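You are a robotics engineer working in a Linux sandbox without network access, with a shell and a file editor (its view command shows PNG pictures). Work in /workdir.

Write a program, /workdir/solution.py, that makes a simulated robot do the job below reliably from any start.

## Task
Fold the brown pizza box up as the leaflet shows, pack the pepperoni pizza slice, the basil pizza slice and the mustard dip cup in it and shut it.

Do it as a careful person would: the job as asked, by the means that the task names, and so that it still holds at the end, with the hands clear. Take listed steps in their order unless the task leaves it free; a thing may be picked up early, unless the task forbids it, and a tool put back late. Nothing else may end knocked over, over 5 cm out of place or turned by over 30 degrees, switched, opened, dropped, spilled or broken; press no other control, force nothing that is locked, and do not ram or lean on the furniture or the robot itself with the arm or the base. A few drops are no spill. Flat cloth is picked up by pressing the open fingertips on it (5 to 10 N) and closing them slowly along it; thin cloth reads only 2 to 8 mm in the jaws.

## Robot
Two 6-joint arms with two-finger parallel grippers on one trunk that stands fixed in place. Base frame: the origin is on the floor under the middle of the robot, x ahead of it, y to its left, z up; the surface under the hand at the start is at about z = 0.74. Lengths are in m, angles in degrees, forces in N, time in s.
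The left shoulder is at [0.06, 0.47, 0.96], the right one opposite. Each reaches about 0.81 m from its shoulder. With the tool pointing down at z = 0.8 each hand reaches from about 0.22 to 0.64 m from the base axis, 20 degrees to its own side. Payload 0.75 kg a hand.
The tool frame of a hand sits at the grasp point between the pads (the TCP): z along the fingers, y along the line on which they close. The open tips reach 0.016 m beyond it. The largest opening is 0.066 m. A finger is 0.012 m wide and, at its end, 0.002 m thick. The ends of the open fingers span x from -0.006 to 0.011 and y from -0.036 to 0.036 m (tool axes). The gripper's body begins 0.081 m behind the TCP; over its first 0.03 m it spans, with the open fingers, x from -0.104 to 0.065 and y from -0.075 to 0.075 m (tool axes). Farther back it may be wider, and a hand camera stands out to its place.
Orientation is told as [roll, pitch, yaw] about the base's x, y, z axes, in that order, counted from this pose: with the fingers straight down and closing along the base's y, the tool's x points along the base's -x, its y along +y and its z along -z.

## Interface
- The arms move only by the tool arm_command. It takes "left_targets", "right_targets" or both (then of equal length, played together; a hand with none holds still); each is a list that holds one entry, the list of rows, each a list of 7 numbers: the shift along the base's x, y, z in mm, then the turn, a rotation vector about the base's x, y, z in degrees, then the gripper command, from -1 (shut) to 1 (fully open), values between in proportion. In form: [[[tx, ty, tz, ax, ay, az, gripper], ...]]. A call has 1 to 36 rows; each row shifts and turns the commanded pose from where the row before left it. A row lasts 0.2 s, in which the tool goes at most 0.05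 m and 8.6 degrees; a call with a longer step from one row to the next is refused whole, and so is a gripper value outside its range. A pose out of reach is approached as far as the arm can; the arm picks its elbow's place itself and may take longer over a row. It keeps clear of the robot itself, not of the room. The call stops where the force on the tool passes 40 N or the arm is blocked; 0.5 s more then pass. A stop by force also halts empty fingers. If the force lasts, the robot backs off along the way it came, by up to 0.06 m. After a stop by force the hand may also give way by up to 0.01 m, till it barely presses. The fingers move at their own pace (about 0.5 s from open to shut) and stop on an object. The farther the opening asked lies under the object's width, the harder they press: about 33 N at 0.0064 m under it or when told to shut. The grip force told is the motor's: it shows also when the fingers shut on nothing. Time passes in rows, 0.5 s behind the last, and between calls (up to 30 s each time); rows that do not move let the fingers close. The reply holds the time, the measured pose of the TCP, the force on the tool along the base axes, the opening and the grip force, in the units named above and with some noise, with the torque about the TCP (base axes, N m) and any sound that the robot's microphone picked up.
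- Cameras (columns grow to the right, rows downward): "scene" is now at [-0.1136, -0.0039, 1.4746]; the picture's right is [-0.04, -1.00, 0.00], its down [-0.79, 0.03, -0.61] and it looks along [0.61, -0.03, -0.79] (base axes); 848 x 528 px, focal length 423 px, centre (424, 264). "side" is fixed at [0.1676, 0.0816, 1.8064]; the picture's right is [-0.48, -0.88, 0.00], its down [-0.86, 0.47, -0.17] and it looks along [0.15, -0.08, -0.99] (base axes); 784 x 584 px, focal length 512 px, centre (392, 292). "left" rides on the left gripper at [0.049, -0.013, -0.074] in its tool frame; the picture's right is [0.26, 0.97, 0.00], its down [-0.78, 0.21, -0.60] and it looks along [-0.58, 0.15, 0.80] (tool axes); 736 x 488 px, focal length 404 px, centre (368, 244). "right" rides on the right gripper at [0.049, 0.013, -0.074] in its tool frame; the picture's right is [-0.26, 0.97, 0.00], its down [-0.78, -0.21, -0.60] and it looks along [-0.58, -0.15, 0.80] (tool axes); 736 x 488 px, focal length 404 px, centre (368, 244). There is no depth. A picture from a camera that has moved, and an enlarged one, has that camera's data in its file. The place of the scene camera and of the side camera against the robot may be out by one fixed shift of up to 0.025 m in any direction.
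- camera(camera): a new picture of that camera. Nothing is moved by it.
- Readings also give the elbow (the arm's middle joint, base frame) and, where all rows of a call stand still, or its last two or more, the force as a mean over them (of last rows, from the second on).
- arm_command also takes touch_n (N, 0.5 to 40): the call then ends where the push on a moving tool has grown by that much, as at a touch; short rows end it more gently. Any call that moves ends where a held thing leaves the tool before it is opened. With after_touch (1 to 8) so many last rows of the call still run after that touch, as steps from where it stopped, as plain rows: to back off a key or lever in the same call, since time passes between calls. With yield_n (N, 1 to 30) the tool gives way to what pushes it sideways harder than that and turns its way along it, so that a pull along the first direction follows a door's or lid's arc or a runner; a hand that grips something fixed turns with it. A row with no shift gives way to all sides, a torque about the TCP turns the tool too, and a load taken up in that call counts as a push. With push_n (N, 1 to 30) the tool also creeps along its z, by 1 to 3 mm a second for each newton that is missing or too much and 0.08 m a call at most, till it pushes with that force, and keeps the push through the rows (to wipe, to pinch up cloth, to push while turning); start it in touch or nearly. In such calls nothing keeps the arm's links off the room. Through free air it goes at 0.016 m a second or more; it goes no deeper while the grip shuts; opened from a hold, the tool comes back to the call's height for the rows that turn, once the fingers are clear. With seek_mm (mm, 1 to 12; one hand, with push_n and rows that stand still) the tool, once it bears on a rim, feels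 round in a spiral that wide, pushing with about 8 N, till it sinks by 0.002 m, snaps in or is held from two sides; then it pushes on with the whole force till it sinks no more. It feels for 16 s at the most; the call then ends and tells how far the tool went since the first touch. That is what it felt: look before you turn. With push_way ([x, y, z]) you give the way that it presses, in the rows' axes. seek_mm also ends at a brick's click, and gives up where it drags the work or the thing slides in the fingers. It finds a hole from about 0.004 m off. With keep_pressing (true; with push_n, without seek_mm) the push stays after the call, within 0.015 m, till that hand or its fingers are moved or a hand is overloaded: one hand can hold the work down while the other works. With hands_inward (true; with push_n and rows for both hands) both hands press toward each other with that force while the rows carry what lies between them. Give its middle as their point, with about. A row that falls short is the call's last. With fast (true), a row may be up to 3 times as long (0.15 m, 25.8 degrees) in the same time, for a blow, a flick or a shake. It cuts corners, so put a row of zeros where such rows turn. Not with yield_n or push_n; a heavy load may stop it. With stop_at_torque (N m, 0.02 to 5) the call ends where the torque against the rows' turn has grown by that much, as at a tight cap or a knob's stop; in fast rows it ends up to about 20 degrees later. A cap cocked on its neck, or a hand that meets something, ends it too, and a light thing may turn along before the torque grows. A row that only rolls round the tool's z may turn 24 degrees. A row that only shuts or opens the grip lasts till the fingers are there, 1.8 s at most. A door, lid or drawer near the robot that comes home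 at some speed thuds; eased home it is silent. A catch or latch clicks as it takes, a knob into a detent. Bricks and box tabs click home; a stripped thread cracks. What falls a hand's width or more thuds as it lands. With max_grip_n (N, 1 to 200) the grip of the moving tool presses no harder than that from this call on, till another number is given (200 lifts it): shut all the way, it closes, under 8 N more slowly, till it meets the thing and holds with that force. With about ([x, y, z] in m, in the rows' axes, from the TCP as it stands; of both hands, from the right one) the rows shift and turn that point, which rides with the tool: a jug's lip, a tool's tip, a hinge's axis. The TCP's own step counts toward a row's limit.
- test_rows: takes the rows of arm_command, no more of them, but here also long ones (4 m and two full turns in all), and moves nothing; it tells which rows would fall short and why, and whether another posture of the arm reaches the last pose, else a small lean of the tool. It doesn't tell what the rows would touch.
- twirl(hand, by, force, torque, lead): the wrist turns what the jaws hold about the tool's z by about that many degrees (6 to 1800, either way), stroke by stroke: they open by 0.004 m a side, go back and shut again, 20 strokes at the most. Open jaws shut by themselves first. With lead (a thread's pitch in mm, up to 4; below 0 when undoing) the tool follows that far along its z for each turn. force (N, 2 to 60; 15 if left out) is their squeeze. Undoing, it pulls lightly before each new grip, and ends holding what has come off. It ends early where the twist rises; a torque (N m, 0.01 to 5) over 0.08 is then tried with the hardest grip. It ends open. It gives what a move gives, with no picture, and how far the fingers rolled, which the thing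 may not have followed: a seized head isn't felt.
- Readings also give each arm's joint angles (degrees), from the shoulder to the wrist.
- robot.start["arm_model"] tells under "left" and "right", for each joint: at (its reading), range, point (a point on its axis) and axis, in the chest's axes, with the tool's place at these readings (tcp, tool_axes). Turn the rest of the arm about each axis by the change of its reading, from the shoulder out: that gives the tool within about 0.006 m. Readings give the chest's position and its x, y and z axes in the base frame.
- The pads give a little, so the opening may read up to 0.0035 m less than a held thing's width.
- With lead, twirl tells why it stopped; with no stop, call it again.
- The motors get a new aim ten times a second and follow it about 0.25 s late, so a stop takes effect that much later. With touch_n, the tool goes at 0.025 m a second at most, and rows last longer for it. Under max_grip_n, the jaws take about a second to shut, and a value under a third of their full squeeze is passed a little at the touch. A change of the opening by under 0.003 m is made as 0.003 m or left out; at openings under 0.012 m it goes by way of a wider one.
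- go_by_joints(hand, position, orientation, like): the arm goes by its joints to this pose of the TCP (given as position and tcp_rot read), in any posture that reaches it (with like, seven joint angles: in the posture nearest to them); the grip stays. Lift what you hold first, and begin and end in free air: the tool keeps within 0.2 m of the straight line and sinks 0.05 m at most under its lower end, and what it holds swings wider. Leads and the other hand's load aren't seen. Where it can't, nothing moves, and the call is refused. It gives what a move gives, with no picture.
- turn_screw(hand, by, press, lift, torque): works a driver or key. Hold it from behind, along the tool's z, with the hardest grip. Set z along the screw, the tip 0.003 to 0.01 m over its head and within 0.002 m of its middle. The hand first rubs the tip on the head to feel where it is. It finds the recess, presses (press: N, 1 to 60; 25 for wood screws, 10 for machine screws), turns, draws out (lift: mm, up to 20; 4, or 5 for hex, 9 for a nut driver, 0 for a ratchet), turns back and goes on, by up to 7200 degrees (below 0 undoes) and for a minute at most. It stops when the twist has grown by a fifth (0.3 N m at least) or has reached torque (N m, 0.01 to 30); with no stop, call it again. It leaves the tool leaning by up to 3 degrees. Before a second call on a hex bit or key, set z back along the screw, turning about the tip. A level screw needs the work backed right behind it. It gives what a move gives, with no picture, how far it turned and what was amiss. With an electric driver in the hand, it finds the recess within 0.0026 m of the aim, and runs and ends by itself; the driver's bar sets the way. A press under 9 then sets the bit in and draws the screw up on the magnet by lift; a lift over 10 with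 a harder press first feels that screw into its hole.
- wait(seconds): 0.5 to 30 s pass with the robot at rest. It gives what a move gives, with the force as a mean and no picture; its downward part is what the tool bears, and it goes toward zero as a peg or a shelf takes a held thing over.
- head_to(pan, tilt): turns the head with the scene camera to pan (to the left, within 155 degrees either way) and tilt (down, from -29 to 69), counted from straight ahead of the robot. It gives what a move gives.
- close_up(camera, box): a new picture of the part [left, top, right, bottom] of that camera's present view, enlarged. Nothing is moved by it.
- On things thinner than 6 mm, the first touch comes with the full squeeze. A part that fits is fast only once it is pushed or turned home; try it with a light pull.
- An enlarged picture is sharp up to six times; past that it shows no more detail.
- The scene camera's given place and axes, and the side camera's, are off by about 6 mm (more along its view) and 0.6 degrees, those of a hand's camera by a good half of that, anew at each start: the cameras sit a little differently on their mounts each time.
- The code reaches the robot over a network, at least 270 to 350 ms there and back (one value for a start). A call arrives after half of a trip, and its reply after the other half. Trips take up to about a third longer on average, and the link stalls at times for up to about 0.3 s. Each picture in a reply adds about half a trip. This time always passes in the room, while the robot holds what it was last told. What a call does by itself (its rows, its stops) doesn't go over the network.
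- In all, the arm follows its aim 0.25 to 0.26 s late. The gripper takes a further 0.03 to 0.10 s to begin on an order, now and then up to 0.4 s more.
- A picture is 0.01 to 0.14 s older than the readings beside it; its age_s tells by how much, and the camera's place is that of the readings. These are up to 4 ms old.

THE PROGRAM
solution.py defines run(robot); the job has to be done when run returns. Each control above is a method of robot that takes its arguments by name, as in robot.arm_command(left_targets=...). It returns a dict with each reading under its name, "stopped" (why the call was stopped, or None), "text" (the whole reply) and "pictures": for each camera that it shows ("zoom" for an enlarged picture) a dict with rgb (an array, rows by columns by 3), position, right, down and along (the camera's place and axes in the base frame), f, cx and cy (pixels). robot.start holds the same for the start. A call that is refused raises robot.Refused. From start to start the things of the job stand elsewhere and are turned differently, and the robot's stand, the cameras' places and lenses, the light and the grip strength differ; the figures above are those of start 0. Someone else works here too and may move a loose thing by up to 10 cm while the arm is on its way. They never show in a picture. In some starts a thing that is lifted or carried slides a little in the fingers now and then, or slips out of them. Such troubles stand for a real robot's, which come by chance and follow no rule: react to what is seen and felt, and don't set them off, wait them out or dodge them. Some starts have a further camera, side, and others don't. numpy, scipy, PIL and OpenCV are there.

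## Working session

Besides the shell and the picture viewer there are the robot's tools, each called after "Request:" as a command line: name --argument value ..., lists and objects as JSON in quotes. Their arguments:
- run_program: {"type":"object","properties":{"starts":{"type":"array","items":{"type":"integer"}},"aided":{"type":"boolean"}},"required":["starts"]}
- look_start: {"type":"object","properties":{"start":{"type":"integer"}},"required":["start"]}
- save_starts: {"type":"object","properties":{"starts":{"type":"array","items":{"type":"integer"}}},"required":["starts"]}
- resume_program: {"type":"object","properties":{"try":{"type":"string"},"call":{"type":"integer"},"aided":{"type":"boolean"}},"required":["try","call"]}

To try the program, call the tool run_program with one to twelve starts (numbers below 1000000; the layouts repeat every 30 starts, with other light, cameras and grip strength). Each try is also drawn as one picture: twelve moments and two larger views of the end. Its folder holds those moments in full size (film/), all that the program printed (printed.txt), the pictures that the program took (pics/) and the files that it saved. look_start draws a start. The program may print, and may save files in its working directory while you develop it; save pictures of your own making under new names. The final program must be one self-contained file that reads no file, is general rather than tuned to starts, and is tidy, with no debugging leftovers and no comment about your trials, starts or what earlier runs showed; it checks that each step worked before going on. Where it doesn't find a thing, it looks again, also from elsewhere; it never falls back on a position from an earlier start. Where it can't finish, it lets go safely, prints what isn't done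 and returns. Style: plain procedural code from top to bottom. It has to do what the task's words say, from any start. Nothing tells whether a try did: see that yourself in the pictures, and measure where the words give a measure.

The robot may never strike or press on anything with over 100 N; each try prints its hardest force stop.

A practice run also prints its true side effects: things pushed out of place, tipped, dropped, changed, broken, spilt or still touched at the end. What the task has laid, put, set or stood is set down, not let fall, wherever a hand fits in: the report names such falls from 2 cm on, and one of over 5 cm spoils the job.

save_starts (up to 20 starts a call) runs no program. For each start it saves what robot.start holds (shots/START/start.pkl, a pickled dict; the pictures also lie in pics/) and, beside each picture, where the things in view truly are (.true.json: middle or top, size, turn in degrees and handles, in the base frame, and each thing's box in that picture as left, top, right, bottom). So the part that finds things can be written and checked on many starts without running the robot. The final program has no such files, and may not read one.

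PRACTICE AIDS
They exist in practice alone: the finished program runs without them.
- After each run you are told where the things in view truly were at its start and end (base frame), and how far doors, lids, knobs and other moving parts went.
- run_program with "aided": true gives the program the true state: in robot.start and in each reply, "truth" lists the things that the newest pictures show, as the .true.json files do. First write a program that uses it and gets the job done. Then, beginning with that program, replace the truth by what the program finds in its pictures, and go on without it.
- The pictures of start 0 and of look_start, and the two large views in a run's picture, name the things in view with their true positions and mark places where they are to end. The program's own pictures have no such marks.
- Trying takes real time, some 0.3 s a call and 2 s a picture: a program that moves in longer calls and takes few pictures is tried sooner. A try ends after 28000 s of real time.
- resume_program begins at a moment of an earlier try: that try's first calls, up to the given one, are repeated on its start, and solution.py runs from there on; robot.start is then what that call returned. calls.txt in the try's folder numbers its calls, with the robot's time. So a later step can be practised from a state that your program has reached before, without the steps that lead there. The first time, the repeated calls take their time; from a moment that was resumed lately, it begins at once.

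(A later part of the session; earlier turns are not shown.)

```bash
cd /workdir && cat src/f_fold.py
```

```text
# ---------------------------------------------------------------- folding

def astride(out, tilt, edge, lean, skew, way=1):
    """An open hand over a panel's edge, with the outer finger lower than the inner by a tilt.

    The hand leans along the edge and is skewed, so that only a corner of that finger meets the card.
    """
    outward = swung(out, edge, skew)
    across, along = swung(outward, -Z, tilt), swung(-Z, -outward, tilt)
    sideways = np.cross(across, along)
    return pose(0 * Z, swung(along, -sideways * np.sign(sideways @ edge), lean), way * across, finger=way, gap=OPEN)


def engage(hand, edge, out, grip, push):
    """Set the outer fingertip on the table beside a panel's edge and push it against that edge."""
    down = grounded(placed(grip, edge + 6 * out))
    move({hand: [shifted(down, max(25, min(70, tip(hand)[2])) * Z), shifted(down, 8 * Z)]}, free=True)
    work(hand, [shifted(down, 4 * Z, rows=1), shifted(down, -Z), shifted(down, -Z, force=-5 * Z, rows=1)])
    against = placed(grip, edge + out + min(down['p'][2], tip(hand)[2]) * Z)
    work(hand, [dict(against, force=-6 * out - 3 * Z), dict(against, force=-push * out - (3 + 3 * (out[0] > 0)) * Z)])


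def prise(hand, name, hinge, out, width, grip, push, lift, top):
    """Raise a flat panel by friction on its cut edge, till it stays off the table and a finger fits under it."""
    def arc(a, push=0, lift=0):
        radial = swung(out, Z, a)
        return placed(grip, pivot + width * radial, force=min(a / 13, 1) * lift * swung(Z, -out, a) - push * radial)

    angles = [0, 0.3, 0.7, 1.5, 2.5, *range(4, top + 1, 2)] if width > 200 else [0, 1, *range(3, top + 1, 3)]
    for _ in range(10):
        if S['folds'][name] > 4:
            return
        engage(hand, hinge + width * out, out, grip, push)
        pivot = tip(hand) - width * out
        work(hand, [arc(a, push, lift) for a in angles], 1)
        work(hand, [arc(top)] + [shifted(arc(top * (1 - t * width / 460)), 16 * t * out) for t in (0.3, 0.6, 1)])
        locate(name)
    if S['folds'][name] <= 4:
        raise RuntimeError(f'the {name} could not be lifted off the table')


def fold_side(side):
    """Fold a side wall well past upright and hold it there, so that it springs back to upright."""
    hand, name, s = S['front hand'], side + ' side', SIDES[side]
    out, tilt, lean = s * X, 7.5 - s / 2, 9 + s
    bring(*station(side))
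    hold('lid hand', (-22 * s, -15), 17.5)
    prise(hand, name, 94 * out + 5 * Y, out, 48, astride(out, tilt, Y, lean, 10, -s), 10.5 - s / 2, 4.5, 27)
    grip, hinge = astride(out, tilt + 3, Y, lean, 0, -s), 94 * out + 60 * Y + 1.5 * Z
    engage(hand, 142 * out + 60 * Y, out, grip, 6)

    def arc(a, strength=1):
        upright, overlap = np.interp(a, [70, 85], [0, 1]), np.interp(a, [50, 80, 130], [8, 10, 12])
        p = hinge + (48 - overlap * upright) * swung(out, Z, a) - 1.5 * swung(Z, -out, a)
        force = strength * np.interp(a, [12, 25, 60], [7, 8, 5.5]) * swung(-out, Z, min(15, 90 - a))
        return placed(grip, p + overlap * (1 - upright) * grip['axes'][:, 2], force=force)

    work(hand, [arc(a) for a in (*range(14, 47, 4), *range(50, 76, 5), *np.linspace(80, 135, 8))], 1)
    for strength in np.arange(1, 4.1, 0.3):
        reached = tip(hand) - hinge
        if angle(reached[2], reached @ out) > 148:
            break
        work(hand, [arc(154, strength)], 1)
    work(hand, [arc(152, strength - 1)], 1)
    pause(12)
    work(hand, [arc(135)] + [arc(130 - 65 * t, 1 - t) for t in np.linspace(0, 1, 6)], 1)
    let_go()
    splayed = {f'{side} front ear': -25, f'{side} back ear': -25}
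    S['folds'].update({name: 87, **splayed})
    locate(name, *splayed)
    S['folds'][name] = min(S['folds'][name], 88)
    return S['folds'][name] > 78


def pinch_and_bend(hand, approach, bend, seconds, back, retreat, force):
    """Pinch a small panel, bend it along the waypoints, hold it and ease it back. Tells whether it stayed pinched."""
    move({hand: [*approach, dict(bend[0], gap=approach[-1]['gap'], pace=15)]}, free=True)
    move({hand: dict(bend[0], gap=0, rows=3)}, max_grip_n=force)
    move({hand: bend[1:]}, spin=8.4)
    if seconds:
        pause(seconds)
    pinched = read_gap(hand) > 1
    move({hand: back + retreat}, free=True, spin=8.4)
    let_go()
    return pinched


def fold_ear(side, end):
    """Turn an ear of a side wall in across the box."""
    name, s, e = f'{side} {end} ear', SIDES[side], 1 if end == 'front' else -1
    if end == 'front':
        bring(*(station(side) if side == 'far' else (372, 70)))
        hold('lid hand', (0, -25), 12)
    else:
        bring(*HOME)
        hold('front hand', (0, 25), 12, -1)
    up, inward = swung(s * X, Z, S['folds'][side + ' side']), swung(Z, -s * X, S['folds'][side + ' side'])
    hinge = np.array([94 * s, 95.5 * e, 1.5])
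    bend = [pose(hinge + 32 * up + 44 * swung(e * Y, inward, a), -up, swung(-e * inward, Y, a))
            for a in np.linspace(-4, 163, 22)]
    splayed = 44 * sin(np.clip(S['folds'][name], -30, 0)) * inward
    approach = [shifted(bend[0], height * Z + splayed, gap=50, pace=pace) for height, pace in ((45, 35), (0, 15))]
    pinched = pinch_and_bend(S['front hand' if end == 'front' else 'lid hand'], approach, bend, 0, bend[:11:-1],
                             [dict(bend[12], gap=30, rows=2), dict(shift=50 * Z)], 15)
    S['folds'][name] = 86
    locate(name)
    return pinched and S['folds'][name] > 60


def fold_front():
    """Raise the front wall, roll its inner half over the ears and press the tabs home."""
    hand, hinge = S['front hand'], 99 * Y + 1.5 * Z
    bring(*HOME)
    hold('lid hand', (0, -30), 14)
    prise(hand, 'front wall', 99 * Y, Y, 100.7, astride(Y, 8, X, 3, 6), 8, 2, 30)
    grip = astride(Y, 10, X, 3, 0)
    engage(hand, 197 * Y, Y, grip, 3)

    def arc(a, strength=1):
        upright = np.interp(a, [65, 85], [0, 1])
        p = hinge + (100.7 - 15 * upright) * swung(Y, Z, a) - 1.5 * swung(Z, -Y, a)
        force = strength * np.interp(a, [25, 60], [4, 2.2]) * swung(-Y, Z, min(15, 90 - a))
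        return placed(grip, p + 12 * (1 - upright) * grip['axes'][:, 2], force=force, gap=np.interp(a, [50, 90], [OPEN, 30]))

    def between(inner, outer, force=(0, 0)):
        span = np.array([0, *outer]) - [0, *inner]
        return pose([0, *inner], np.cross(span, X), span, finger=-1, gap=length(span) - 2, force=np.array([0, *force]))

    def behind(y, z, force=(0, 0)):
        return between((y, z), (y + 49, z - 34), force)

    work(hand, [arc(a) for a in (*range(9, 46, 4), *range(50, 91, 5))], 1)
    work(hand, [arc(70, 0.5), arc(55, 0.2), arc(40, 0), shifted(arc(40, 0), 12 * Y)])
    move({hand: [dict(shift=10 * Y + 45 * Z), behind(195, 105), behind(192, 58)]}, free=True)
    work(hand, [behind(99 + 88 * cos(a), 2 + 88 * sin(a), (-1.5, 0.5)) for a in range(45, 91, 5)], 1)
    S['clicks'] = 0
    work(hand, [between((82, 83), (130, 50), (-1, -1)), between((70, 70), (112, 38), (-1, -2)),
                between((66, 57), (106, 33), (-1, -3.5)), between((66, 44), (102, 28), (-1, -5)),
                between((70, 33), (101, 26), (0, -6)), between((78, 26), (101, 25), (2, -6))], 4)
    for push in (8, 12, 16, 20):
        high, low = pose([0, 95.5, 28], -Z, Y), pose([0, 95.5, 12], -Z, Y, force=-push * Z)
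        work(hand, [dict(high, gap=0, force=-4 * Z), low, low], 4, max_grip_n=200)
        if S['clicks'] >= 2:
            break
        work(hand, [dict(low, gap=15, force=0 * Z), high], 3)
    work(hand, [pose([0, 95.5, 12], -Z, Y, gap=30)], 3)
    seat = pose([0, 96, 51], -Z, X, gap=OPEN)
    move({hand: [dict(shift=70 * Z), shifted(seat, 30 * Z), shifted(seat, 8 * Z)]}, free=True)
    move({hand: [shifted(seat, 2 * Z, rows=2), dict(seat, force=-15 * Z, rows=3), dict(rows=3, force=-15 * Z)]})
    move({hand: dict(seat, rows=2)})
    let_go()
    S['folds'].update({'front wall': 90, 'wall top': 90, 'inner wall': 90})
    locate('front wall')
    return S['folds']['front wall'] > 80


def rising(a):
    """The direction from a hinge of the lid towards the flap, when that part is raised by a."""
    return swung(-Y, Z, a)


def on_lid(wall, lid, distance):
    """The point at a distance from the lid's hinge, with the back wall and the lid folded so far."""
    return -99 * Y + 1.5 * Z + 48 * rising(wall) + distance * rising(wall + lid)


def lid_angles():
    return S['folds']['back wall'], S['folds']['lid']


def fold_back():
    """Raise the back wall with the lid and hold it upright, to break in both creases."""
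    hand, width = S['lid hand'], 275.5
    bring(*HOME)
    hold('front hand', (0, 25), 10, -1)
    if S['folds']['back wall'] < 10:
        prise(hand, 'lid', -99 * Y, -Y, width, astride(-Y, 8, X, 3, 6, -1), 5, 1, 34)
        grip = astride(-Y, 20, X, 3, 0, -1)

        def arc(a):
            upright = np.interp(a, [45, 75], [0, 1])
            p = -99 * Y + 1.5 * Z + (width - 18 * upright) * rising(a) - 1.5 * rising(a + 90)
            return placed(grip, p + 14 * (1 - upright) * grip['axes'][:, 2], force=rising(a + 90) + 2 * (1 - upright) * Y)

        move({hand: [dict(shift=-25 * Y), placed(grip, -(111 + width) * Y + 2 * Z)]}, free=True)
        work(hand, [arc(a) for a in (*range(4, 46, 3), *range(48, 97, 3))], 1)
        pause(10)
        work(hand, [arc(a) for a in range(92, 55, -4)] + [shifted(arc(52), -25 * Y, force=0 * Z, rows=3)], 1)
        move({hand: dict(shift=50 * Z)}, free=True)
        S['folds'].update({'back wall': 31, 'lid': 12})
        locate('back wall', 'lid')
    if S['folds']['back wall'] < 10:
        return False

    def behind(wall, lid, clear=0):
        p = on_lid(wall, lid, 188) + 22 * rising(wall + lid + 4) - (clear + 2) * rising(wall + lid + 90)
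        return pose(p, leaning(0, -25), Y, finger=1, gap=30)

    wall, lid = lid_angles()
    way = [behind(wall + (90 - wall) * t, lid + (24 - lid) * t) for t in np.linspace(0.1, 1, 10)]
    way += [behind(90, a) for a in (30, 35, 40)]
    move({hand: [shifted(behind(wall, lid, 30), 40 * Z - 20 * Y), behind(wall, lid, 30), behind(wall, lid, 5)]}, free=True)
    move({hand: way})
    pause(10)
    move({hand: way[:0:-1] + [shifted(way[0], 70 * Z - 10 * Y)]}, free=True)
    let_go()
    S['folds'].update({'back wall': 41, 'lid': 17})
    locate('back wall', 'lid')
    return sum(lid_angles()) > 45


def hold_for_lid():
    bring(*HOME)
    hold('front hand', (0, 25), 17)
    locate('back wall', 'lid')
    return lid_angles()


def fold_wing(side):
    """Fold one of the lid's wings in."""
    wall, lid = hold_for_lid()
    name, out, up, inward = side + ' wing', SIDES[side] * X, rising(wall + lid), rising(wall + lid + 90)
    hinge = on_lid(wall, lid, 159) + 89.5 * out
    bend = [pose(hinge + 28 * swung(out, inward, a), swung(-up, -swung(out, inward, a), np.interp(a, [50, 130], [0, 35])),
                 swung(inward, -out, a)) for a in np.linspace(0, 150, 21)]
    pinched = pinch_and_bend(S['lid hand'], [shifted(bend[0], d * up, gap=46) for d in (110, 30)], bend, 10, bend[:11:-1],
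                             [dict(bend[12], gap=24, rows=2), shifted(bend[12], 100 * up + 15 * inward)], 200)
    S['folds'][name] = 88
    locate('back wall', 'lid', name)
    return pinched and S['folds'][name] > 60


def fold_flap():
    """Fold the lid's front flap in."""
    def sweep(*stages):
        steps = [np.linspace(a, b, int(np.abs(np.subtract(b, a)).sum() / 9) + 2)[1:] for a, b in zip(stages, stages[1:])]
        return [grip(*stage) for stage in np.concatenate(steps)]

    def grip(wall, lid, flap, skew):
        out = rising(wall + lid + flap)
        return pose(on_lid(wall, lid, 188) + 17 * out, swung(-out, X, skew), rising(wall + lid + flap + 90))

    wall, lid = hold_for_lid()
    start, top = (wall, lid, S['folds']['flap'], 5), (24, 6, 130, 25)
    bend, back = [grip(*start)] + sweep(start, (wall, lid, 60, 20), top), sweep(top, (44, 18, 70, 25))
    retreat = [dict(back[-1], gap=50, rows=2), shifted(back[-1], 50 * rising(132)),
               shifted(bend[0], 110 * rising(wall + lid) + 40 * Z, gap=OPEN)]
    pinched = pinch_and_bend(S['lid hand'], [shifted(bend[0], 70 * rising(sum(start[:3])), gap=60)], bend, 8, back, retreat, 200)
    S['folds'].update({'back wall': 32, 'lid': 16, 'flap': 74})
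    locate('back wall', 'lid', 'flap')
    return pinched and S['folds']['flap'] > 55
```

```bash
cd /workdir && cat src/b_vision.py src/c_setup.py
```

```text
# ---------------------------------------------------------------- the card

def card_panels():
    """For each panel of the flat blank: its parent, hinge point, outward direction and outline."""
    def whole(*half):
        return [*half, *[(-x, y) for x, y in half[::-1]]]

    panels = {
        'floor': (None, (0, 0), X, whole((94, -99), (94, 99))),
        'front wall': ('floor', (0, 99), Y, whole((95.3, 99), (95.3, 147))),
        'wall top': ('front wall', (0, 147), Y, whole((91, 147), (91, 153.7))),
        'inner wall': ('wall top', (0, 153.7), Y,
                       whole((91, 153.7), (88.5, 199.7), (69, 199.7), (67, 203), (37, 203), (35, 199.7))),
        'back wall': ('floor', (0, -99), -Y, whole((94, -147), (94, -99))),
        'lid': ('back wall', (0, -147), -Y, whole((90, -335), (90, -147))),
        'flap': ('lid', (0, -335), -Y, whole((73, -374.5), (84.5, -335))),
    }
    for name, s in (('near', -1), ('far', 1)):
        for part, parent, hinge, out, corners in (
                ('side', 'floor', (94, 0), s * X, [(94, -96), (142, -96), (142, 96), (94, 96)]),
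                ('front ear', name + ' side', (0, 95.5), Y,
                 [(97.3, 96), (140, 96), (140, 135.5), (130, 155.5), (97.3, 155.5)]),
                ('back ear', name + ' side', (0, -95.5), -Y,
                 [(97.3, -151), (130, -151), (140, -131.5), (140, -96), (97.3, -96)]),
                ('wing', 'lid', (89.5, 0), s * X, [(90, -328), (129, -313), (129, -197), (120, -180),
                                                   (110, -167), (103, -160), (96, -155.5), (90, -154)])):
            panels[f'{name} {part}'] = (parent, (s * hinge[0], hinge[1]), out, [(s * x, y) for x, y in corners[::s]])
    return panels


def edge_points(corners):
    """Points round a panel's outline on both its faces, and their outward normals."""
    corners = np.c_[corners, np.zeros(len(corners))]
    points, normals = [], []
    for a, b in zip(corners, np.roll(corners, -1, 0)):
        count = int(length(b - a) / 6) + 1
        points += [a + (b - a) * t for t in np.arange(count) / count]
        normals += [np.zeros(3)] + [np.cross(unit(b - a), Z)] * (count - 1)
    return np.array([points, points + 3 * Z]), np.array(normals)


PANELS = card_panels()
EDGES = {name: edge_points(panel[3]) for name, panel in PANELS.items()}


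def folded(folds):
    """Each panel's rotation and shift in the box frame at these fold angles."""
    frames = {None: (np.eye(3), np.zeros(3))}
    for name, (parent, hinge, out, _) in PANELS.items():
        rotation, shift = frames[parent]
        fold, hinge = turn(np.array([out[1], -out[0], 0]), folds.get(name, 0)), np.array([*hinge, 1.5])
        frames[name] = rotation @ fold, shift + rotation @ (hinge - fold @ hinge)
    return frames


def card_points(folds, outward=0):
    """Each panel's edge points in the box frame, moved outward by so much."""
    frames = folded(folds)
    return [(points + outward * normals) @ frames[name][0].T + frames[name][1]
            for name, (points, normals) in EDGES.items()]


# ---------------------------------------------------------------- pictures

def colour_cast(warmth):
    """The warmth half-way between the two peaks that card and table make in a picture."""
    counts, edges = np.histogram(warmth, 100, (-0.5, 0.5))
    counts = np.convolve(counts, np.hanning(7), 'same')
    return edges[17 + np.argmax(counts[:-33] * counts[33:])]


def picture(camera, reply):
    """The reply's picture with its camera's pose and its warmth: card is warm, the table cold."""
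    shot = next(iter(reply['pictures'].values()))
    rgb = cv2.GaussianBlur(shot['rgb'].astype(np.float32), (0, 0), 0.9)
    warmth = (rgb[..., 0] - rgb[..., 2]) / (rgb[..., 0] + rgb[..., 2] + 10)
    cast = S['casts'].setdefault(camera, colour_cast(warmth))
    return dict(rgb=rgb, warmth=warmth - cast, at=np.array(shot['position']) * 1000, f=shot['f'],
                centre=np.array([shot['cx'], shot['cy']]) - 0.5,
                axes=to_matrix(to_vector(np.array([shot['right'], shot['down'], shot['along']]).T)))


def project(view, points):
    d = (points - view['at']) @ view['axes']
    return view['f'] * d[..., :2] / np.maximum(d[..., 2:], 20) + view['centre']


def sample(image, pixels):
    return map_coordinates(image, [pixels[..., 1], pixels[..., 0]], order=1)


def silhouette(outlines, shape):
    mask = np.zeros(shape, np.uint8)
    for pixels in outlines:
        cv2.fillConvexPoly(mask, cv2.convexHull(np.round(pixels.reshape(-1, 2) * 8).astype(np.int32)), 1, shift=3)
    return mask


def match_outline(view, place, folds, reach):
    """Pair the card's predicted silhouette with card-to-table edges within reach pixels of it."""
    outlines = [project(view, place(points)) for points in card_points(folds)]
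    pixels = np.concatenate(outlines, 1)
    outside = project(view, place(np.concatenate(card_points(folds, 1), 1))) - pixels
    along = np.concatenate([np.roll(o, -1, 1) - o for o in outlines], 1)[0]
    normals = along[:, ::-1] * [1, -1] / (1e-9 + np.linalg.norm(along, axis=1))[:, None]
    outward = (normals * outside[0]).sum(1)
    normals *= np.sign(outward)[:, None]
    faces = (((pixels[1] - pixels[0]) * normals).sum(1) > 0).astype(int)
    pixels = pixels[faces, np.arange(len(faces))]
    mask = silhouette(outlines, view['warmth'].shape)
    usable = (outward != 0) & (sample(mask, pixels + 3 * normals) + sample(mask, pixels + 6 * normals) == 0)
    offsets = np.arange(-reach - 4, reach + 4.1, 0.5)
    profile = sample(view['warmth'], pixels[:, None] + offsets[:, None] * normals[:, None])
    drop = (profile[:, 6:-10] - profile[:, 10:-6]) * (profile[:, :-16] > WARM) * (profile[:, 16:] < COLD)
    weight = np.maximum(drop - 0.7 * drop.max(1, keepdims=True), 0) + 1e-12
    weight *= np.abs(np.arange(drop.shape[1]) - drop.argmax(1)[:, None]) < 5
    targets = pixels + normals * (weight @ offsets[8:-8] / weight.sum(1))[:, None]
    found = np.flatnonzero(usable & (drop.max(1) > 0.05))
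    return (faces[found], found), targets[found], normals[found]


def fit_card(view, doubt, hinges=(), reaches=(16, 10, 6, 4, 3)):
    """Fit the card's model to its outline in a view.

    The unknowns are a shift and a turn of the box frame and a change of each named fold; doubt is
    how large each may be. Returns them, their information matrix and how many edge points agree.
    """
    def model(x):
        axes = to_matrix(x[3:6]) @ box_axes(S['yaw'])
        folds = dict(S['folds'], **{name: S['folds'][name] + a for name, a in zip(hinges, x[6:])})
        return lambda points: S['origin'] + x[:3] + points @ axes.T, folds

    def misses(x):
        place, folds = model(x)
        return ((project(view, place(np.concatenate(card_points(folds), 1)[chosen])) - targets) * normals).sum(1)

    x, prior = np.zeros(len(doubt)), np.diag(1 / np.square(doubt))
    for reach in reaches:
        chosen, targets, normals = match_outline(view, *model(x), reach)
        miss = misses(x)
        jacobian = np.array([(misses(x + 0.01 * e) - miss) / 0.01 for e in np.eye(len(x))]).T
        for _ in range(4):
            weighted = jacobian.T / (reach ** 2 / 16 + miss ** 2)
            information = weighted @ jacobian + prior
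            step = -np.linalg.solve(information, weighted @ miss + prior @ x)
            x, miss = x + step, miss + jacobian @ step
    return x, information, int((np.abs(miss) < 1.5).sum())


MAP_CELL = 4
MAP_X, MAP_Y = np.meshgrid(np.arange(100, 860, MAP_CELL), np.arange(-700, 700, MAP_CELL), indexing='ij')
WARM, COLD = 0.08, -0.1


def table_map(view, height=0):
    """The view's warmth as seen from above."""
    points = np.dstack([MAP_X, MAP_Y, np.full(MAP_X.shape, TABLE_Z + height)])
    return sample(view['warmth'], project(view, points))


def search_card(view, yaws):
    """Search the whole table for the card's silhouette. Returns the best score, origin and yaw."""
    warmth = table_map(view)
    evidence = (warmth > WARM).astype(np.float32) - (warmth < COLD)
    panels, results = card_points(S['folds']), []
    for yaw in yaws:
        outlines = []
        for points in panels:
            rays = S['origin'] + points @ box_axes(yaw).T - view['at']
            shadow = view['at'] + rays * (TABLE_Z - view['at'][2]) / rays[..., 2:]
            outlines.append((shadow - S['origin'])[..., 1::-1] / MAP_CELL + 130)
        scores = cv2.filter2D(evidence, -1, silhouette(outlines, (261, 261)).astype(np.float32),
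                              borderType=cv2.BORDER_CONSTANT)
        best = np.unravel_index(scores.argmax(), scores.shape)
        results.append((scores[best], np.array([MAP_X[best], MAP_Y[best], TABLE_Z]), yaw))
    return max(results, key=lambda result: result[0])


# ---------------------------------------------------------------- finding the blank, calibrating on it

# Left hand's viewpoints (the right's are mirrored): x, y, height, lean towards x and y, roll.
VIEWPOINTS = [(350, 290, 210, -30, 45, 120), (350, 170, 130, 30, 45, 0), (380, 130, 130, 30, 15, -30),
              (290, 330, 210, -30, 30, -60), (320, 250, 130, -30, -15, -60), (410, 170, 170, -30, -15, -180),
              (440, 210, 90, 30, 45, -150), (320, 330, 90, 30, 45, -90), (400, 170, 150, 0, 20, -45)]
# Doubt about an arm's joint zeros, its base's place, and its camera's place and tilt on the hand.
ARM_DOUBT = np.array([1, 1, 1, 2.5, 2.5, 2.5] + [2.5] * 6 + [0.3] * 3)
FIXED = 1e-3


def parked(hand):
    return base_pose([340, 500 * SIGN[hand], 990], -Z, Y, gap=OPEN)


def park(*hands):
    move({hand: parked(hand) for hand in hands}, free=True, pace=45)


def scene_view(points=None):
    """A picture from the head: all of it, or enlarged round these points of the base frame."""
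    if points is None:
        view = picture('scene', S['robot'].camera(camera='scene'))
    else:
        pixels, size = project(S['scene'], points), np.array(S['scene']['warmth'].shape[::-1])
        box = np.r_[np.clip(pixels.min(0) - 12, 0, size - 30), np.clip(pixels.max(0) + 12, 30, size)]
        view = picture('scene', S['robot'].close_up(camera='scene', box=[int(b) for b in box]))
    if 'scene' in S:
        view.update(at=S['scene']['at'], axes=S['scene']['axes'])
    return view


def card_view():
    return scene_view(to_world(np.concatenate(card_points(S['folds']), 1)[0]))


def align_head():
    """Correct the head camera's pose so that the flat blank shows where it is known to lie."""
    view = card_view()
    x, _, count = fit_card(view, [40] * 3 + [1, 1, 3], reaches=(60, 40, 25, 15, 8, 5, 4, 3))
    back = to_matrix(x[3:]).T
    S['scene'].update(at=S['origin'] + back @ (view['at'] - S['origin'] - x[:3]), axes=back @ view['axes'])
    return count > 130


def find_blank():
    """Find the flat blank, and which way round it lies, from the head."""
    for tilt in (55, 50, 62):
        S['reply'] = S['robot'].head_to(pan=0, tilt=tilt)
        S.pop('scene', None)
        S['scene'] = scene_view()
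        results = []
        for S['mirror'] in (1, -1):
            results.append((*search_card(S['scene'], range(-60, 61, 2)), S['mirror']))
        _, S['origin'], S['yaw'], S['mirror'] = max(results, key=lambda result: result[0])
        if align_head():
            S['front hand'], S['lid hand'] = HANDS[::S['mirror']]
            return
    raise LookupError('the flat box was not found')


def true_camera(hand, q, at, axes, errors):
    """Where a hand's camera really is, given its read pose and the arm's errors."""
    tcp, tool = forward(hand, q)[:2]
    real_tcp, real_tool = forward(hand, q + errors[:6])[:2]
    return (real_tcp + errors[6:9] + real_tool @ ((at - tcp) @ tool + errors[9:12]),
            real_tool @ to_matrix(errors[12:]) @ tool.T @ axes)


def sight_blank(hand):
    """The blank's pose in the frame of a hand's camera, and how well that is known."""
    view, q = picture(hand, S['robot'].camera(camera=hand)), read_joints(hand)
    at, axes = true_camera(hand, q, view['at'], view['axes'], S[hand]['errors'])
    x, information, count = fit_card(dict(view, at=at, axes=axes), [25] * 3 + [5] * 3,
                                     reaches=(60, 40, 25, 15, 8, 5, 4, 3))
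    spread = np.linalg.inv(information) + np.diag([0.4] * 3 + [0.08] * 3) ** 2
    return dict(hand=hand, q=q, at=view['at'], axes=view['axes'], assumed=axes, count=count,
                origin=(S['origin'] + x[:3] - at) @ axes, turn=axes.T @ to_matrix(x[3:]) @ turn(Z, S['yaw']),
                weight=np.linalg.inv(np.linalg.cholesky(spread)))


def fit_arms(sightings):
    """Fit both arms' errors and the blank's pose to the sightings. Returns each one's misfit."""
    def misses(x):
        errors, parts = dict(left=x[:15], right=x[15:30]), []
        for s in sightings:
            at, axes = true_camera(s['hand'], s['q'], s['at'], s['axes'], errors[s['hand']])
            shift = s['assumed'] @ ((np.r_[x[30:32], TABLE_Z] - at) @ axes - s['origin'])
            twist = s['assumed'] @ to_vector(axes.T @ turn(Z, x[32]) @ s['turn'].T)
            parts.append(s['weight'] @ np.r_[shift, twist])
        return np.r_[np.ravel(parts), x[:30] / np.tile(ARM_DOUBT, 2)]

    start = np.r_[S['left']['errors'], S['right']['errors'], S['origin'][:2], S['yaw']]
    fit = least_squares(misses, start, loss='soft_l1', f_scale=2.5, max_nfev=15, ftol=1e-4)
    S['origin'], S['yaw'] = np.r_[fit.x[30:32], TABLE_Z], fit.x[32]
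    S['left']['errors'], S['right']['errors'] = fit.x[:15], fit.x[15:30]
    return np.linalg.norm(fit.fun[:-30].reshape(-1, 6), axis=1)


def calibrate():
    """Measure the arms' and the cameras' errors, with the flat blank as the target."""
    for _ in range(3):
        park(*HANDS)
        find_blank()
        seen_at = S['origin'], S['yaw']
        dx, dy = np.clip(to_world(-86 * Y)[:2] - [410, 0], [-30, -50], [30, 50])
        sightings = []
        for number, (x, y, height, lean_x, lean_y, roll) in enumerate(VIEWPOINTS):
            move({hand: [base_pose([x + dx, s * y + dy, TABLE_Z + height], leaning(lean_x, s * lean_y),
                                   turn(Z, s * roll) @ Y), dict(rows=2)] for hand, s in SIGN.items()},
                 free=True, pace=45, spin=8.4)
            sightings += [sighting for sighting in map(sight_blank, HANDS) if sighting['count'] > 30]
            if number in (0, 1, 3):
                fit_arms(sightings)
        sound = (fit_arms(sightings) < 6).sum() >= 14
        park(*HANDS)
        measured_at, (S['origin'], S['yaw']) = (S['origin'], S['yaw']), seen_at
        x, _, count = fit_card(card_view(), [15, 15, FIXED, FIXED, FIXED, 4])
        S['origin'], S['yaw'] = measured_at
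        if sound and count > 130 and length(x) < 1.5 and align_head():
            return
        for hand in HANDS:
            S[hand]['errors'] = np.zeros(15)
    raise LookupError('the cameras could not be calibrated on the flat box')


def find_table():
    """The x of the table's near edge, or of the nearest part that the head sees, and the y of its two ends."""
    table = table_map(scene_view()) < COLD
    S['table edge'] = MAP_X[np.argmax(table[:, np.abs(MAP_Y[0]) < 600].mean(1) > 0.4), 0]
    across = table[(MAP_X[:, 0] > S['table edge']) & (MAP_X[:, 0] < 560)].mean(0) > 0.6
    S['table ends'] = MAP_Y[0, across][[0, -1]]
```

```bash
cd /workdir && cat src/d_items.py src/e_box.py
```

```text
# ---------------------------------------------------------------- the slices and the cup

SLICES = ('pepperoni slice', 'basil slice')
CUP = 'dip cup'
ITEMS = (*SLICES, CUP)
FOOD_GRIP = 4
CARRY_HEIGHT = 36


def from_above(view, image, height):
    """An image of the view, redrawn from above at a height with one pixel for each mm."""
    x, y = np.meshgrid(np.arange(150.0, 900), np.arange(-700.0, 700))
    pixels = project(view, np.dstack([x, y, np.full(x.shape, TABLE_Z + height)])).astype(np.float32)
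    return cv2.remap(image, pixels, None, cv2.INTER_LINEAR)


def patches(image, levels, size, fill):
    """Patches of a size that stand out at one of the levels: misfit, centre, heading and outline, the best last."""
    found = []
    for level in levels:
        for contour in cv2.findContours((image > level).astype(np.uint8), cv2.RETR_LIST, cv2.CHAIN_APPROX_SIMPLE)[0]:
            centre, sides, a = cv2.minAreaRect(contour)
            misfit, outline = np.abs(np.sort(sides) - size).max(), cv2.convexHull(contour)
            if misfit < 4 and abs(cv2.contourArea(outline) / np.prod(sides) - fill) < 0.06:
                found.append((misfit, np.array([centre[0] + 150, centre[1] - 700, TABLE_Z]),
                              a + 90 * (sides[1] > sides[0]), outline))
    return sorted(found, key=lambda patch: -patch[0])


def spot_items(view):
    """The items in a view, by the cheese on a slice and by the label inside the cup's white rim."""
    found = {}
    red, green, blue = cv2.split(view['rgb'])
    cheese = from_above(view, green * (view['warmth'] > WARM), 20)
    redness = from_above(view, (red - green) / (red + green + 10), 20)
    for _, centre, heading, outline in patches(cheese, np.geomspace(60, 230, 16), (44, 97), 0.96):
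        inside = cv2.fillConvexPoly(np.zeros(cheese.shape, np.uint8), outline, 1) > 0
        low, middle, high = np.percentile(redness[inside], [4, 35, 85])
        if high - low > 0.08:
            found[SLICES[int(middle - low > high - middle)]] = dict(centre=centre, heading=heading)
    ring = np.array([swung(X, Y, a) for a in range(0, 360, 30)])
    for _, centre, _, _ in patches(from_above(view, view['warmth'], 29), np.arange(0.1, 0.7, 0.05), (40, 40), 0.79):
        label, rim = (sample(blue, project(view, centre + 29 * Z + radius * ring)) for radius in (14, 23))
        if np.percentile(rim, 20) > 1.3 * np.median(label):
            found[CUP] = dict(centre=centre, heading=0.0)
    return found


def look_round(centre, half):
    return spot_items(scene_view(centre + half * np.array([X + Y, X - Y, Y - X, -X - Y])))


def survey():
    """Look the table over for the items."""
    S['items'] = {}
    for y in (420, -420, 0):
        S['items'].update(look_round(np.array([470, y, TABLE_Z]), 260))


def find_item(name):
    """Look for an item where it was last seen, then all over the table with the arms out of the way."""
    for attempt in range(4):
        if attempt == 2:
            park(*HANDS)
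        if attempt > 0 or name not in S['items']:
            survey()
        found = look_round(S['items'][name]['centre'], 130) if name in S['items'] else {}
        S['items'].update(found)
        if name in found:
            return found[name]
    raise LookupError(f'the {name} was not found')


def strain(hand, waypoints):
    """How awkward the worst of these waypoints is for the arm; over 1 is out of its range."""
    worst = 0
    for waypoint in waypoints:
        q, miss = aim(hand, waypoint)[3:]
        worst = max(worst, miss, (80 - q[2]) / 55, abs(q[3]) / 110, (60 - q[4]) / 40, (q[4] - 70) / 50, abs(q[5]) / 165)
    return worst


def grip_pose(name, centre, heading, grip, lift=0, **more):
    """The waypoint for fingers that hold an item; grip is their pitch, their roll and their way round."""
    pitch, roll, way = grip
    along = turn(Z, heading) @ leaning(pitch, roll)
    held_at, overlap = (26, 15) if name == CUP else (12, 6 - 0.25 * abs(roll))
    return base_pose(centre + (held_at + lift) * Z + overlap * along, along, way * turn(Z, heading) @ Y, **more)


def choose_grip(hand, name, goal, headings, pitches, rolls):
    """The easiest way to take an item and lay it at the goal: its heading at both ends and the grip."""
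    item, options = S['items'][name], []
    for pitch, roll in sorted(((p, r) for p in pitches for r in rolls), key=lambda g: g[0] + 3 * abs(g[1])):
        for start in item['heading'] + np.arange(0, 360, 45 if name == CUP else 180):
            for end in [start + (heading - start + 180) % 360 - 180 for heading in headings] or [start]:
                for grip in ((pitch, roll, 1), (pitch, roll, -1)):
                    way = [grip_pose(name, item['centre'] + t * (goal - item['centre']), start + t * (end - start),
                                     grip, CARRY_HEIGHT * t) for t in (0, 1, 0.33, 0.67)]
                    if strain(hand, way[:2]) < 1:
                        options.append((max(0.75, strain(hand, way)) + abs(end - start) / 900, start, end, grip))
        if options and min(options)[0] < 0.9:
            break
    if not options or min(options)[0] > 1.2:
        raise RuntimeError(f'the {name} is out of reach')
    return min(options)[1:]


def holds_item(hand):
    return 40 < read_gap(hand) < 58


def pick_up(hand, name, goal, *choices):
    """Come over an item, look at it once more and close on it. Returns its heading at the goal and the grip."""
    centre = S['items'][name]['centre']
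    start, end, grip = choose_grip(hand, name, goal, *choices)
    move({hand: grip_pose(name, centre, start, grip, 75, gap=OPEN)}, free=True)
    item = find_item(name)
    twist = 0 if name == CUP else (item['heading'] - start + 90) % 180 - 90
    if length(item['centre'] - centre) > 6 or abs(twist) > 6:
        raise RuntimeError(f'the {name} has moved')
    over, near, down, up = (grip_pose(name, item['centre'], start + twist, grip, lift)
                            for lift in (75, 32, 0, CARRY_HEIGHT))
    move({hand: [over, dict(near, pace=20)]}, free=True)
    move({hand: [dict(near, rows=2), dict(down, pace=10)]}, free=True)
    move({hand: [down, dict(gap=0), dict(rows=4)]}, max_grip_n=FOOD_GRIP)
    carry(hand, name, [dict(up, pace=15)])
    return end, grip


def carry(hand, name, waypoints, **options):
    move({hand: waypoints}, free=True, **options)
    if not holds_item(hand):
        raise RuntimeError(f'the {name} is not in the fingers')


def set_down(hand, name, goal, heading, grip, gap=OPEN):
    """Lower the held item, open the jaws and draw the fingers out."""
    near, down = (grip_pose(name, goal, heading, grip, lift) for lift in (8, 0))
    carry(hand, name, [dict(near, pace=15)])
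    move({hand: [near, dict(down, pace=5), dict(rows=1), dict(gap=gap, rows=3)]})
    move({hand: dict(shift=-80 * down['axes'][:, 2], pace=20)}, free=True)


def shift_item(hand, name, goal):
    """Move an item to a place on the table or on the flat card."""
    heading, grip = pick_up(hand, name, goal, [], (0, 15, 30, 45), (0, 8, -8, 15, -15))
    start = S['items'][name]['centre']
    corner = np.array([goal[0], start[1], TABLE_Z] if goal[0] < start[0] else [start[0], goal[1], TABLE_Z])
    carry(hand, name, [grip_pose(name, place, heading, grip, CARRY_HEIGHT) for place in (corner, goal)])
    set_down(hand, name, goal, heading, grip)
    park(hand)
    S['items'][name]['centre'] = goal * [1, 1, 0] + TABLE_Z * Z


def item_outline(name, centre):
    """Points round an item's base, were it to lie at this centre."""
    corners = np.array([(x, y, 0) for x in (-1, -0.5, 0, 0.5, 1) for y in (-1, 1)]) * [26 if name == CUP else 52.5, 26, 0]
    return centre + corners @ turn(Z, S['items'][name]['heading']).T


def distance_between(points, area):
    hull = cv2.convexHull(np.float32(area)[:, :2].copy())
    return min(-cv2.pointPolygonTest(hull, (float(x), float(y)), True) for x, y, _ in points)


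def free_place(name, side, area):
    """A place for an item on one side of the table, with room round it and outside an area."""
    def merit(place):
        outline = item_outline(name, place)
        room = min(distance_between(outline, area), outline[:, 0].min() - S['table edge'],
                   outline[:, 1].min() - S['table ends'][0], S['table ends'][1] - outline[:, 1].max(),
                   *[distance_between(outline, item_outline(other, item['centre'])) - 10
                     for other, item in S['items'].items() if other != name])
        return min(room, 45) - length(place - S['items'][name]['centre']) / 50

    return max((np.array([x, side * y, TABLE_Z]) for x in range(340, 561, 20) for y in range(380, 561, 20)), key=merit)


def clear_away(name, area):
    """Have the nearer hand lay an item clear of an area, unless it lies so and within easy reach."""
    for _ in range(8):
        centre = find_item(name)['centre']
        hand = HANDS[int(centre[1] < 0)]
        easy = length(centre[:2] - [60, 470 * SIGN[hand]]) < 545 and abs(centre[1]) > 250
        if easy and distance_between(item_outline(name, centre), area) > 20:
            return
        try_to(shift_item, hand, name, free_place(name, SIGN[hand], area))
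    raise LookupError(f'the {name} could not be laid aside')


def fetch(name, area):
    """Bring an item to the front hand's side; from the other side it is handed on by way of the middle."""
    for _ in range(8):
        y = find_item(name)['centre'][1] * S['mirror']
        if y > 250:
            return clear_away(name, area)
        if y < -50:
            try_to(shift_item, S['lid hand'], name, np.array([max(350, S['origin'][0] - 60), 0, TABLE_Z + 3]))
        else:
            try_to(shift_item, S['front hand'], name, free_place(name, S['mirror'], area))
    raise LookupError(f'the {name} could not be fetched')


# ---------------------------------------------------------------- keeping track of the box, holding and moving it

SIDES = {'near': -1, 'far': 1}
HOME = (370, 15)


def station(side):
    """Where the box has to lie for work on its near or its far side; y counts towards the front hand."""
    return (max(395, S['table edge'] + 160), 40) if side == 'near' else (max(345, S['table edge'] + 70), 100)


def work_area():
    """The corners of the part of the table that the card and the fingers use while folding."""
    return np.array([(x + dx, (y + dy) * S['mirror'], TABLE_Z) for x, y in (station('near'), station('far'), HOME)
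                     for dx, dy in ((-150, 215), (150, 215), (-150, -340), (150, -340), (-70, -410), (70, -410))])


def card_mask(view, folds):
    return silhouette([project(view, to_world(points)) for points in card_points(folds)], view['warmth'].shape) > 0


def scan_fold(view, name):
    """Set a fold to the angle whose silhouette covers most card and least table, or else keep it."""
    evidence = (view['warmth'] > WARM).astype(int) - (view['warmth'] < COLD)
    scores = {a: evidence[card_mask(view, dict(S['folds'], **{name: a}))].sum() - 3 * abs(a - S['folds'][name])
              for a in [S['folds'][name], *range(-30 * ('ear' in name), 110, 5)]}
    S['folds'][name] = max(scores, key=scores.get)


def locate(*hinges):
    """Measure where the box lies and how far the named panels stand. Returns how far it has moved."""
    before = to_world(-100 * Y), to_world(100 * Y)
    for attempt in range(3):
        view = card_view()
        for scanned in (False, True):
            for name in hinges if scanned else ():
                scan_fold(view, name)
            x, _, count = fit_card(view, [10, 10, FIXED, FIXED, FIXED, 3] + [8] * len(hinges), hinges)
            S['origin'], S['yaw'] = S['origin'] + x[:3] * [1, 1, 0], S['yaw'] + x[5]
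            S['folds'].update({name: S['folds'][name] + a for name, a in zip(hinges, x[6:])})
        if count > 50 and (view['warmth'][card_mask(view, S['folds'])] < COLD).mean() < 0.05:
            return max(length(to_world(-100 * Y) - before[0]), length(to_world(100 * Y) - before[1]))
        if attempt == 1:
            let_go()
        _, S['origin'], S['yaw'] = search_card(scene_view(), S['yaw'] + np.arange(-45, 46, 3))
    raise RuntimeError('the box was not found')


def grounded(waypoint):
    """The waypoint raised so that the fingertip's lower corner lies at its height."""
    return shifted(waypoint, 6 * abs(waypoint['axes'][2, 0]) * Z)


def pressing(spot, bearing, lean, way=1):
    """Both open fingertips on the card, with the hand leaning towards a bearing from X."""
    back = swung(X, Y, bearing)
    return grounded(pose([*spot, 3], swung(-Z, -back, lean), way * np.sign(back[1]) * np.cross(back, Z), gap=OPEN))


def press(waypoints, force):
    """Come over the card, see that it hasn't moved, and press it down with each of these hands."""
    move({hand: [shifted(w, 110 * Z), shifted(w, 20 * Z)] for hand, w in waypoints.items()}, free=True)
    if locate() > 10:
        raise RuntimeError('the box has moved')
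    move({hand: [shifted(w, 12 * Z), shifted(w, 4 * Z, pace=4), shifted(w, -Z, pace=3),
                 shifted(w, -Z, force=-force * Z, rows=2)] for hand, w in waypoints.items()})


def hold(role, spot, force, way=1):
    """Hold the box's floor down with one hand, so that the other can work."""
    press({S[role]: pressing(spot, 90 if role == 'front hand' else -90, 29, way)}, force)
    S['holder'] = S[role], force
    locate()


def work(hand, waypoints, rows=2, **options):
    """Move a hand by so many rows a waypoint while the holding hand braces against its push."""
    holder, force = S['holder']
    waypoints = [dict(dict(rows=rows), **waypoint) for waypoint in waypoints]
    braces = [dict(force=w.get('force', Z) * [-0.5, -0.5, 0] - force * Z, rows=w['rows']) for w in waypoints]
    move({hand: waypoints, holder: braces}, pace=99, **options)


def let_go():
    """Ease off, lift the hands clear and park them; a holding hand goes last."""
    holder, S['holder'] = S['holder'] and S['holder'][0], None
    for hands in ([hand for hand in HANDS if hand != holder], [holder] if holder else []):
        if hands:
            move({hand: [dict(shift=Z, rows=2, gap=max(S[hand]['gap'], 30)),
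                         dict(shift=max(0, 130 - tip(hand)[2]) * Z, pace=25), dict(parked(hand), pace=45)]
                  for hand in hands}, free=True)


def try_to(step, *arguments):
    """Do a step and pass on its verdict; where it goes wrong, say why and clear the hands."""
    try:
        return step(*arguments)
    except (RuntimeError, S['robot'].Refused) as trouble:
        print(f'Starting this step again: {trouble}.')
        let_go()


def drag(origin, yaw):
    """Slide the box to a nearby place and turn, with a hand on its floor and one on its lid."""
    shift, twist = to_box(origin), (yaw - S['yaw']) * S['mirror']

    def dragged(waypoint, t):
        step = turn(Z, twist * t)
        return dict(waypoint, p=step @ waypoint['p'] + t * shift, axes=step @ waypoint['axes'])

    spots = {S['front hand']: [20] + [120, 170] * int(S['folds']['far front ear'] < 20),
             S['lid hand']: [-200, -250, -300] * int(S['folds']['back wall'] < 10)}
    waypoints = {}
    for hand, ys in spots.items():
        side = 1 if hand == S['front hand'] else -1
        options = [pressing((0, y), side * bearing, lean)
                   for lean, bearing in ((12, 90), (25, 90), (25, 125), (36, 125)) for y in ys]
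        costs = [max(0.75, strain(hand, [w, dragged(w, 1), shifted(w, 110 * Z)]))
                 + (to_world(w['p'])[0] < S['table edge'] + 40) for w in options]
        if min(costs, default=1) < 1:
            waypoints[hand] = options[np.argmin(costs)]
    if not waypoints:
        raise RuntimeError('the box is out of reach')
    twist *= len(waypoints) == 2
    corners = np.concatenate(card_points(S['folds']), 1)[0]
    swept = to_world(np.r_[corners, corners @ turn(Z, twist).T + shift])
    for name, item in list(S['items'].items()):
        if name not in S['packed'] and distance_between(item_outline(name, item['centre']), swept) < 15:
            clear_away(name, np.r_[swept, work_area()])
    press(waypoints, 9)
    paths = {}
    for hand, waypoint in waypoints.items():
        start = placed(waypoint, tip(hand) - Z)
        lead = dragged(start, 1)['p'] - start['p']
        paths[hand] = [dict(dragged(start, t), force=4.5 * lead / max(5, length(lead)) - 9 * Z, rows=4)
                       for t in (0.25, 0.5, 0.75, 1)]
    move(paths)
    ends = {hand: placed(path[-1], tip(hand), rows=2) for hand, path in paths.items()}
    move({hand: [dict(end, force=-9 * Z), dict(end, force=0 * Z)] for hand, end in ends.items()})
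    S['origin'], S['yaw'] = origin, S['yaw'] + twist * S['mirror']
    let_go()


def bring(x, y):
    """Bring the box to a place where the hands reach what is to be done."""
    goal = np.array([x, y * S['mirror'], TABLE_Z])
    for attempt in range(7):
        locate()
        distance = length(goal - S['origin'])
        if distance < 10 + 2 * attempt and abs(S['yaw']) < 4 + attempt:
            return
        drag(S['origin'] + (goal - S['origin']) * 110 / max(110, distance), S['yaw'] - np.clip(S['yaw'], -30, 30))
    raise RuntimeError('the box could not be moved into place')
```

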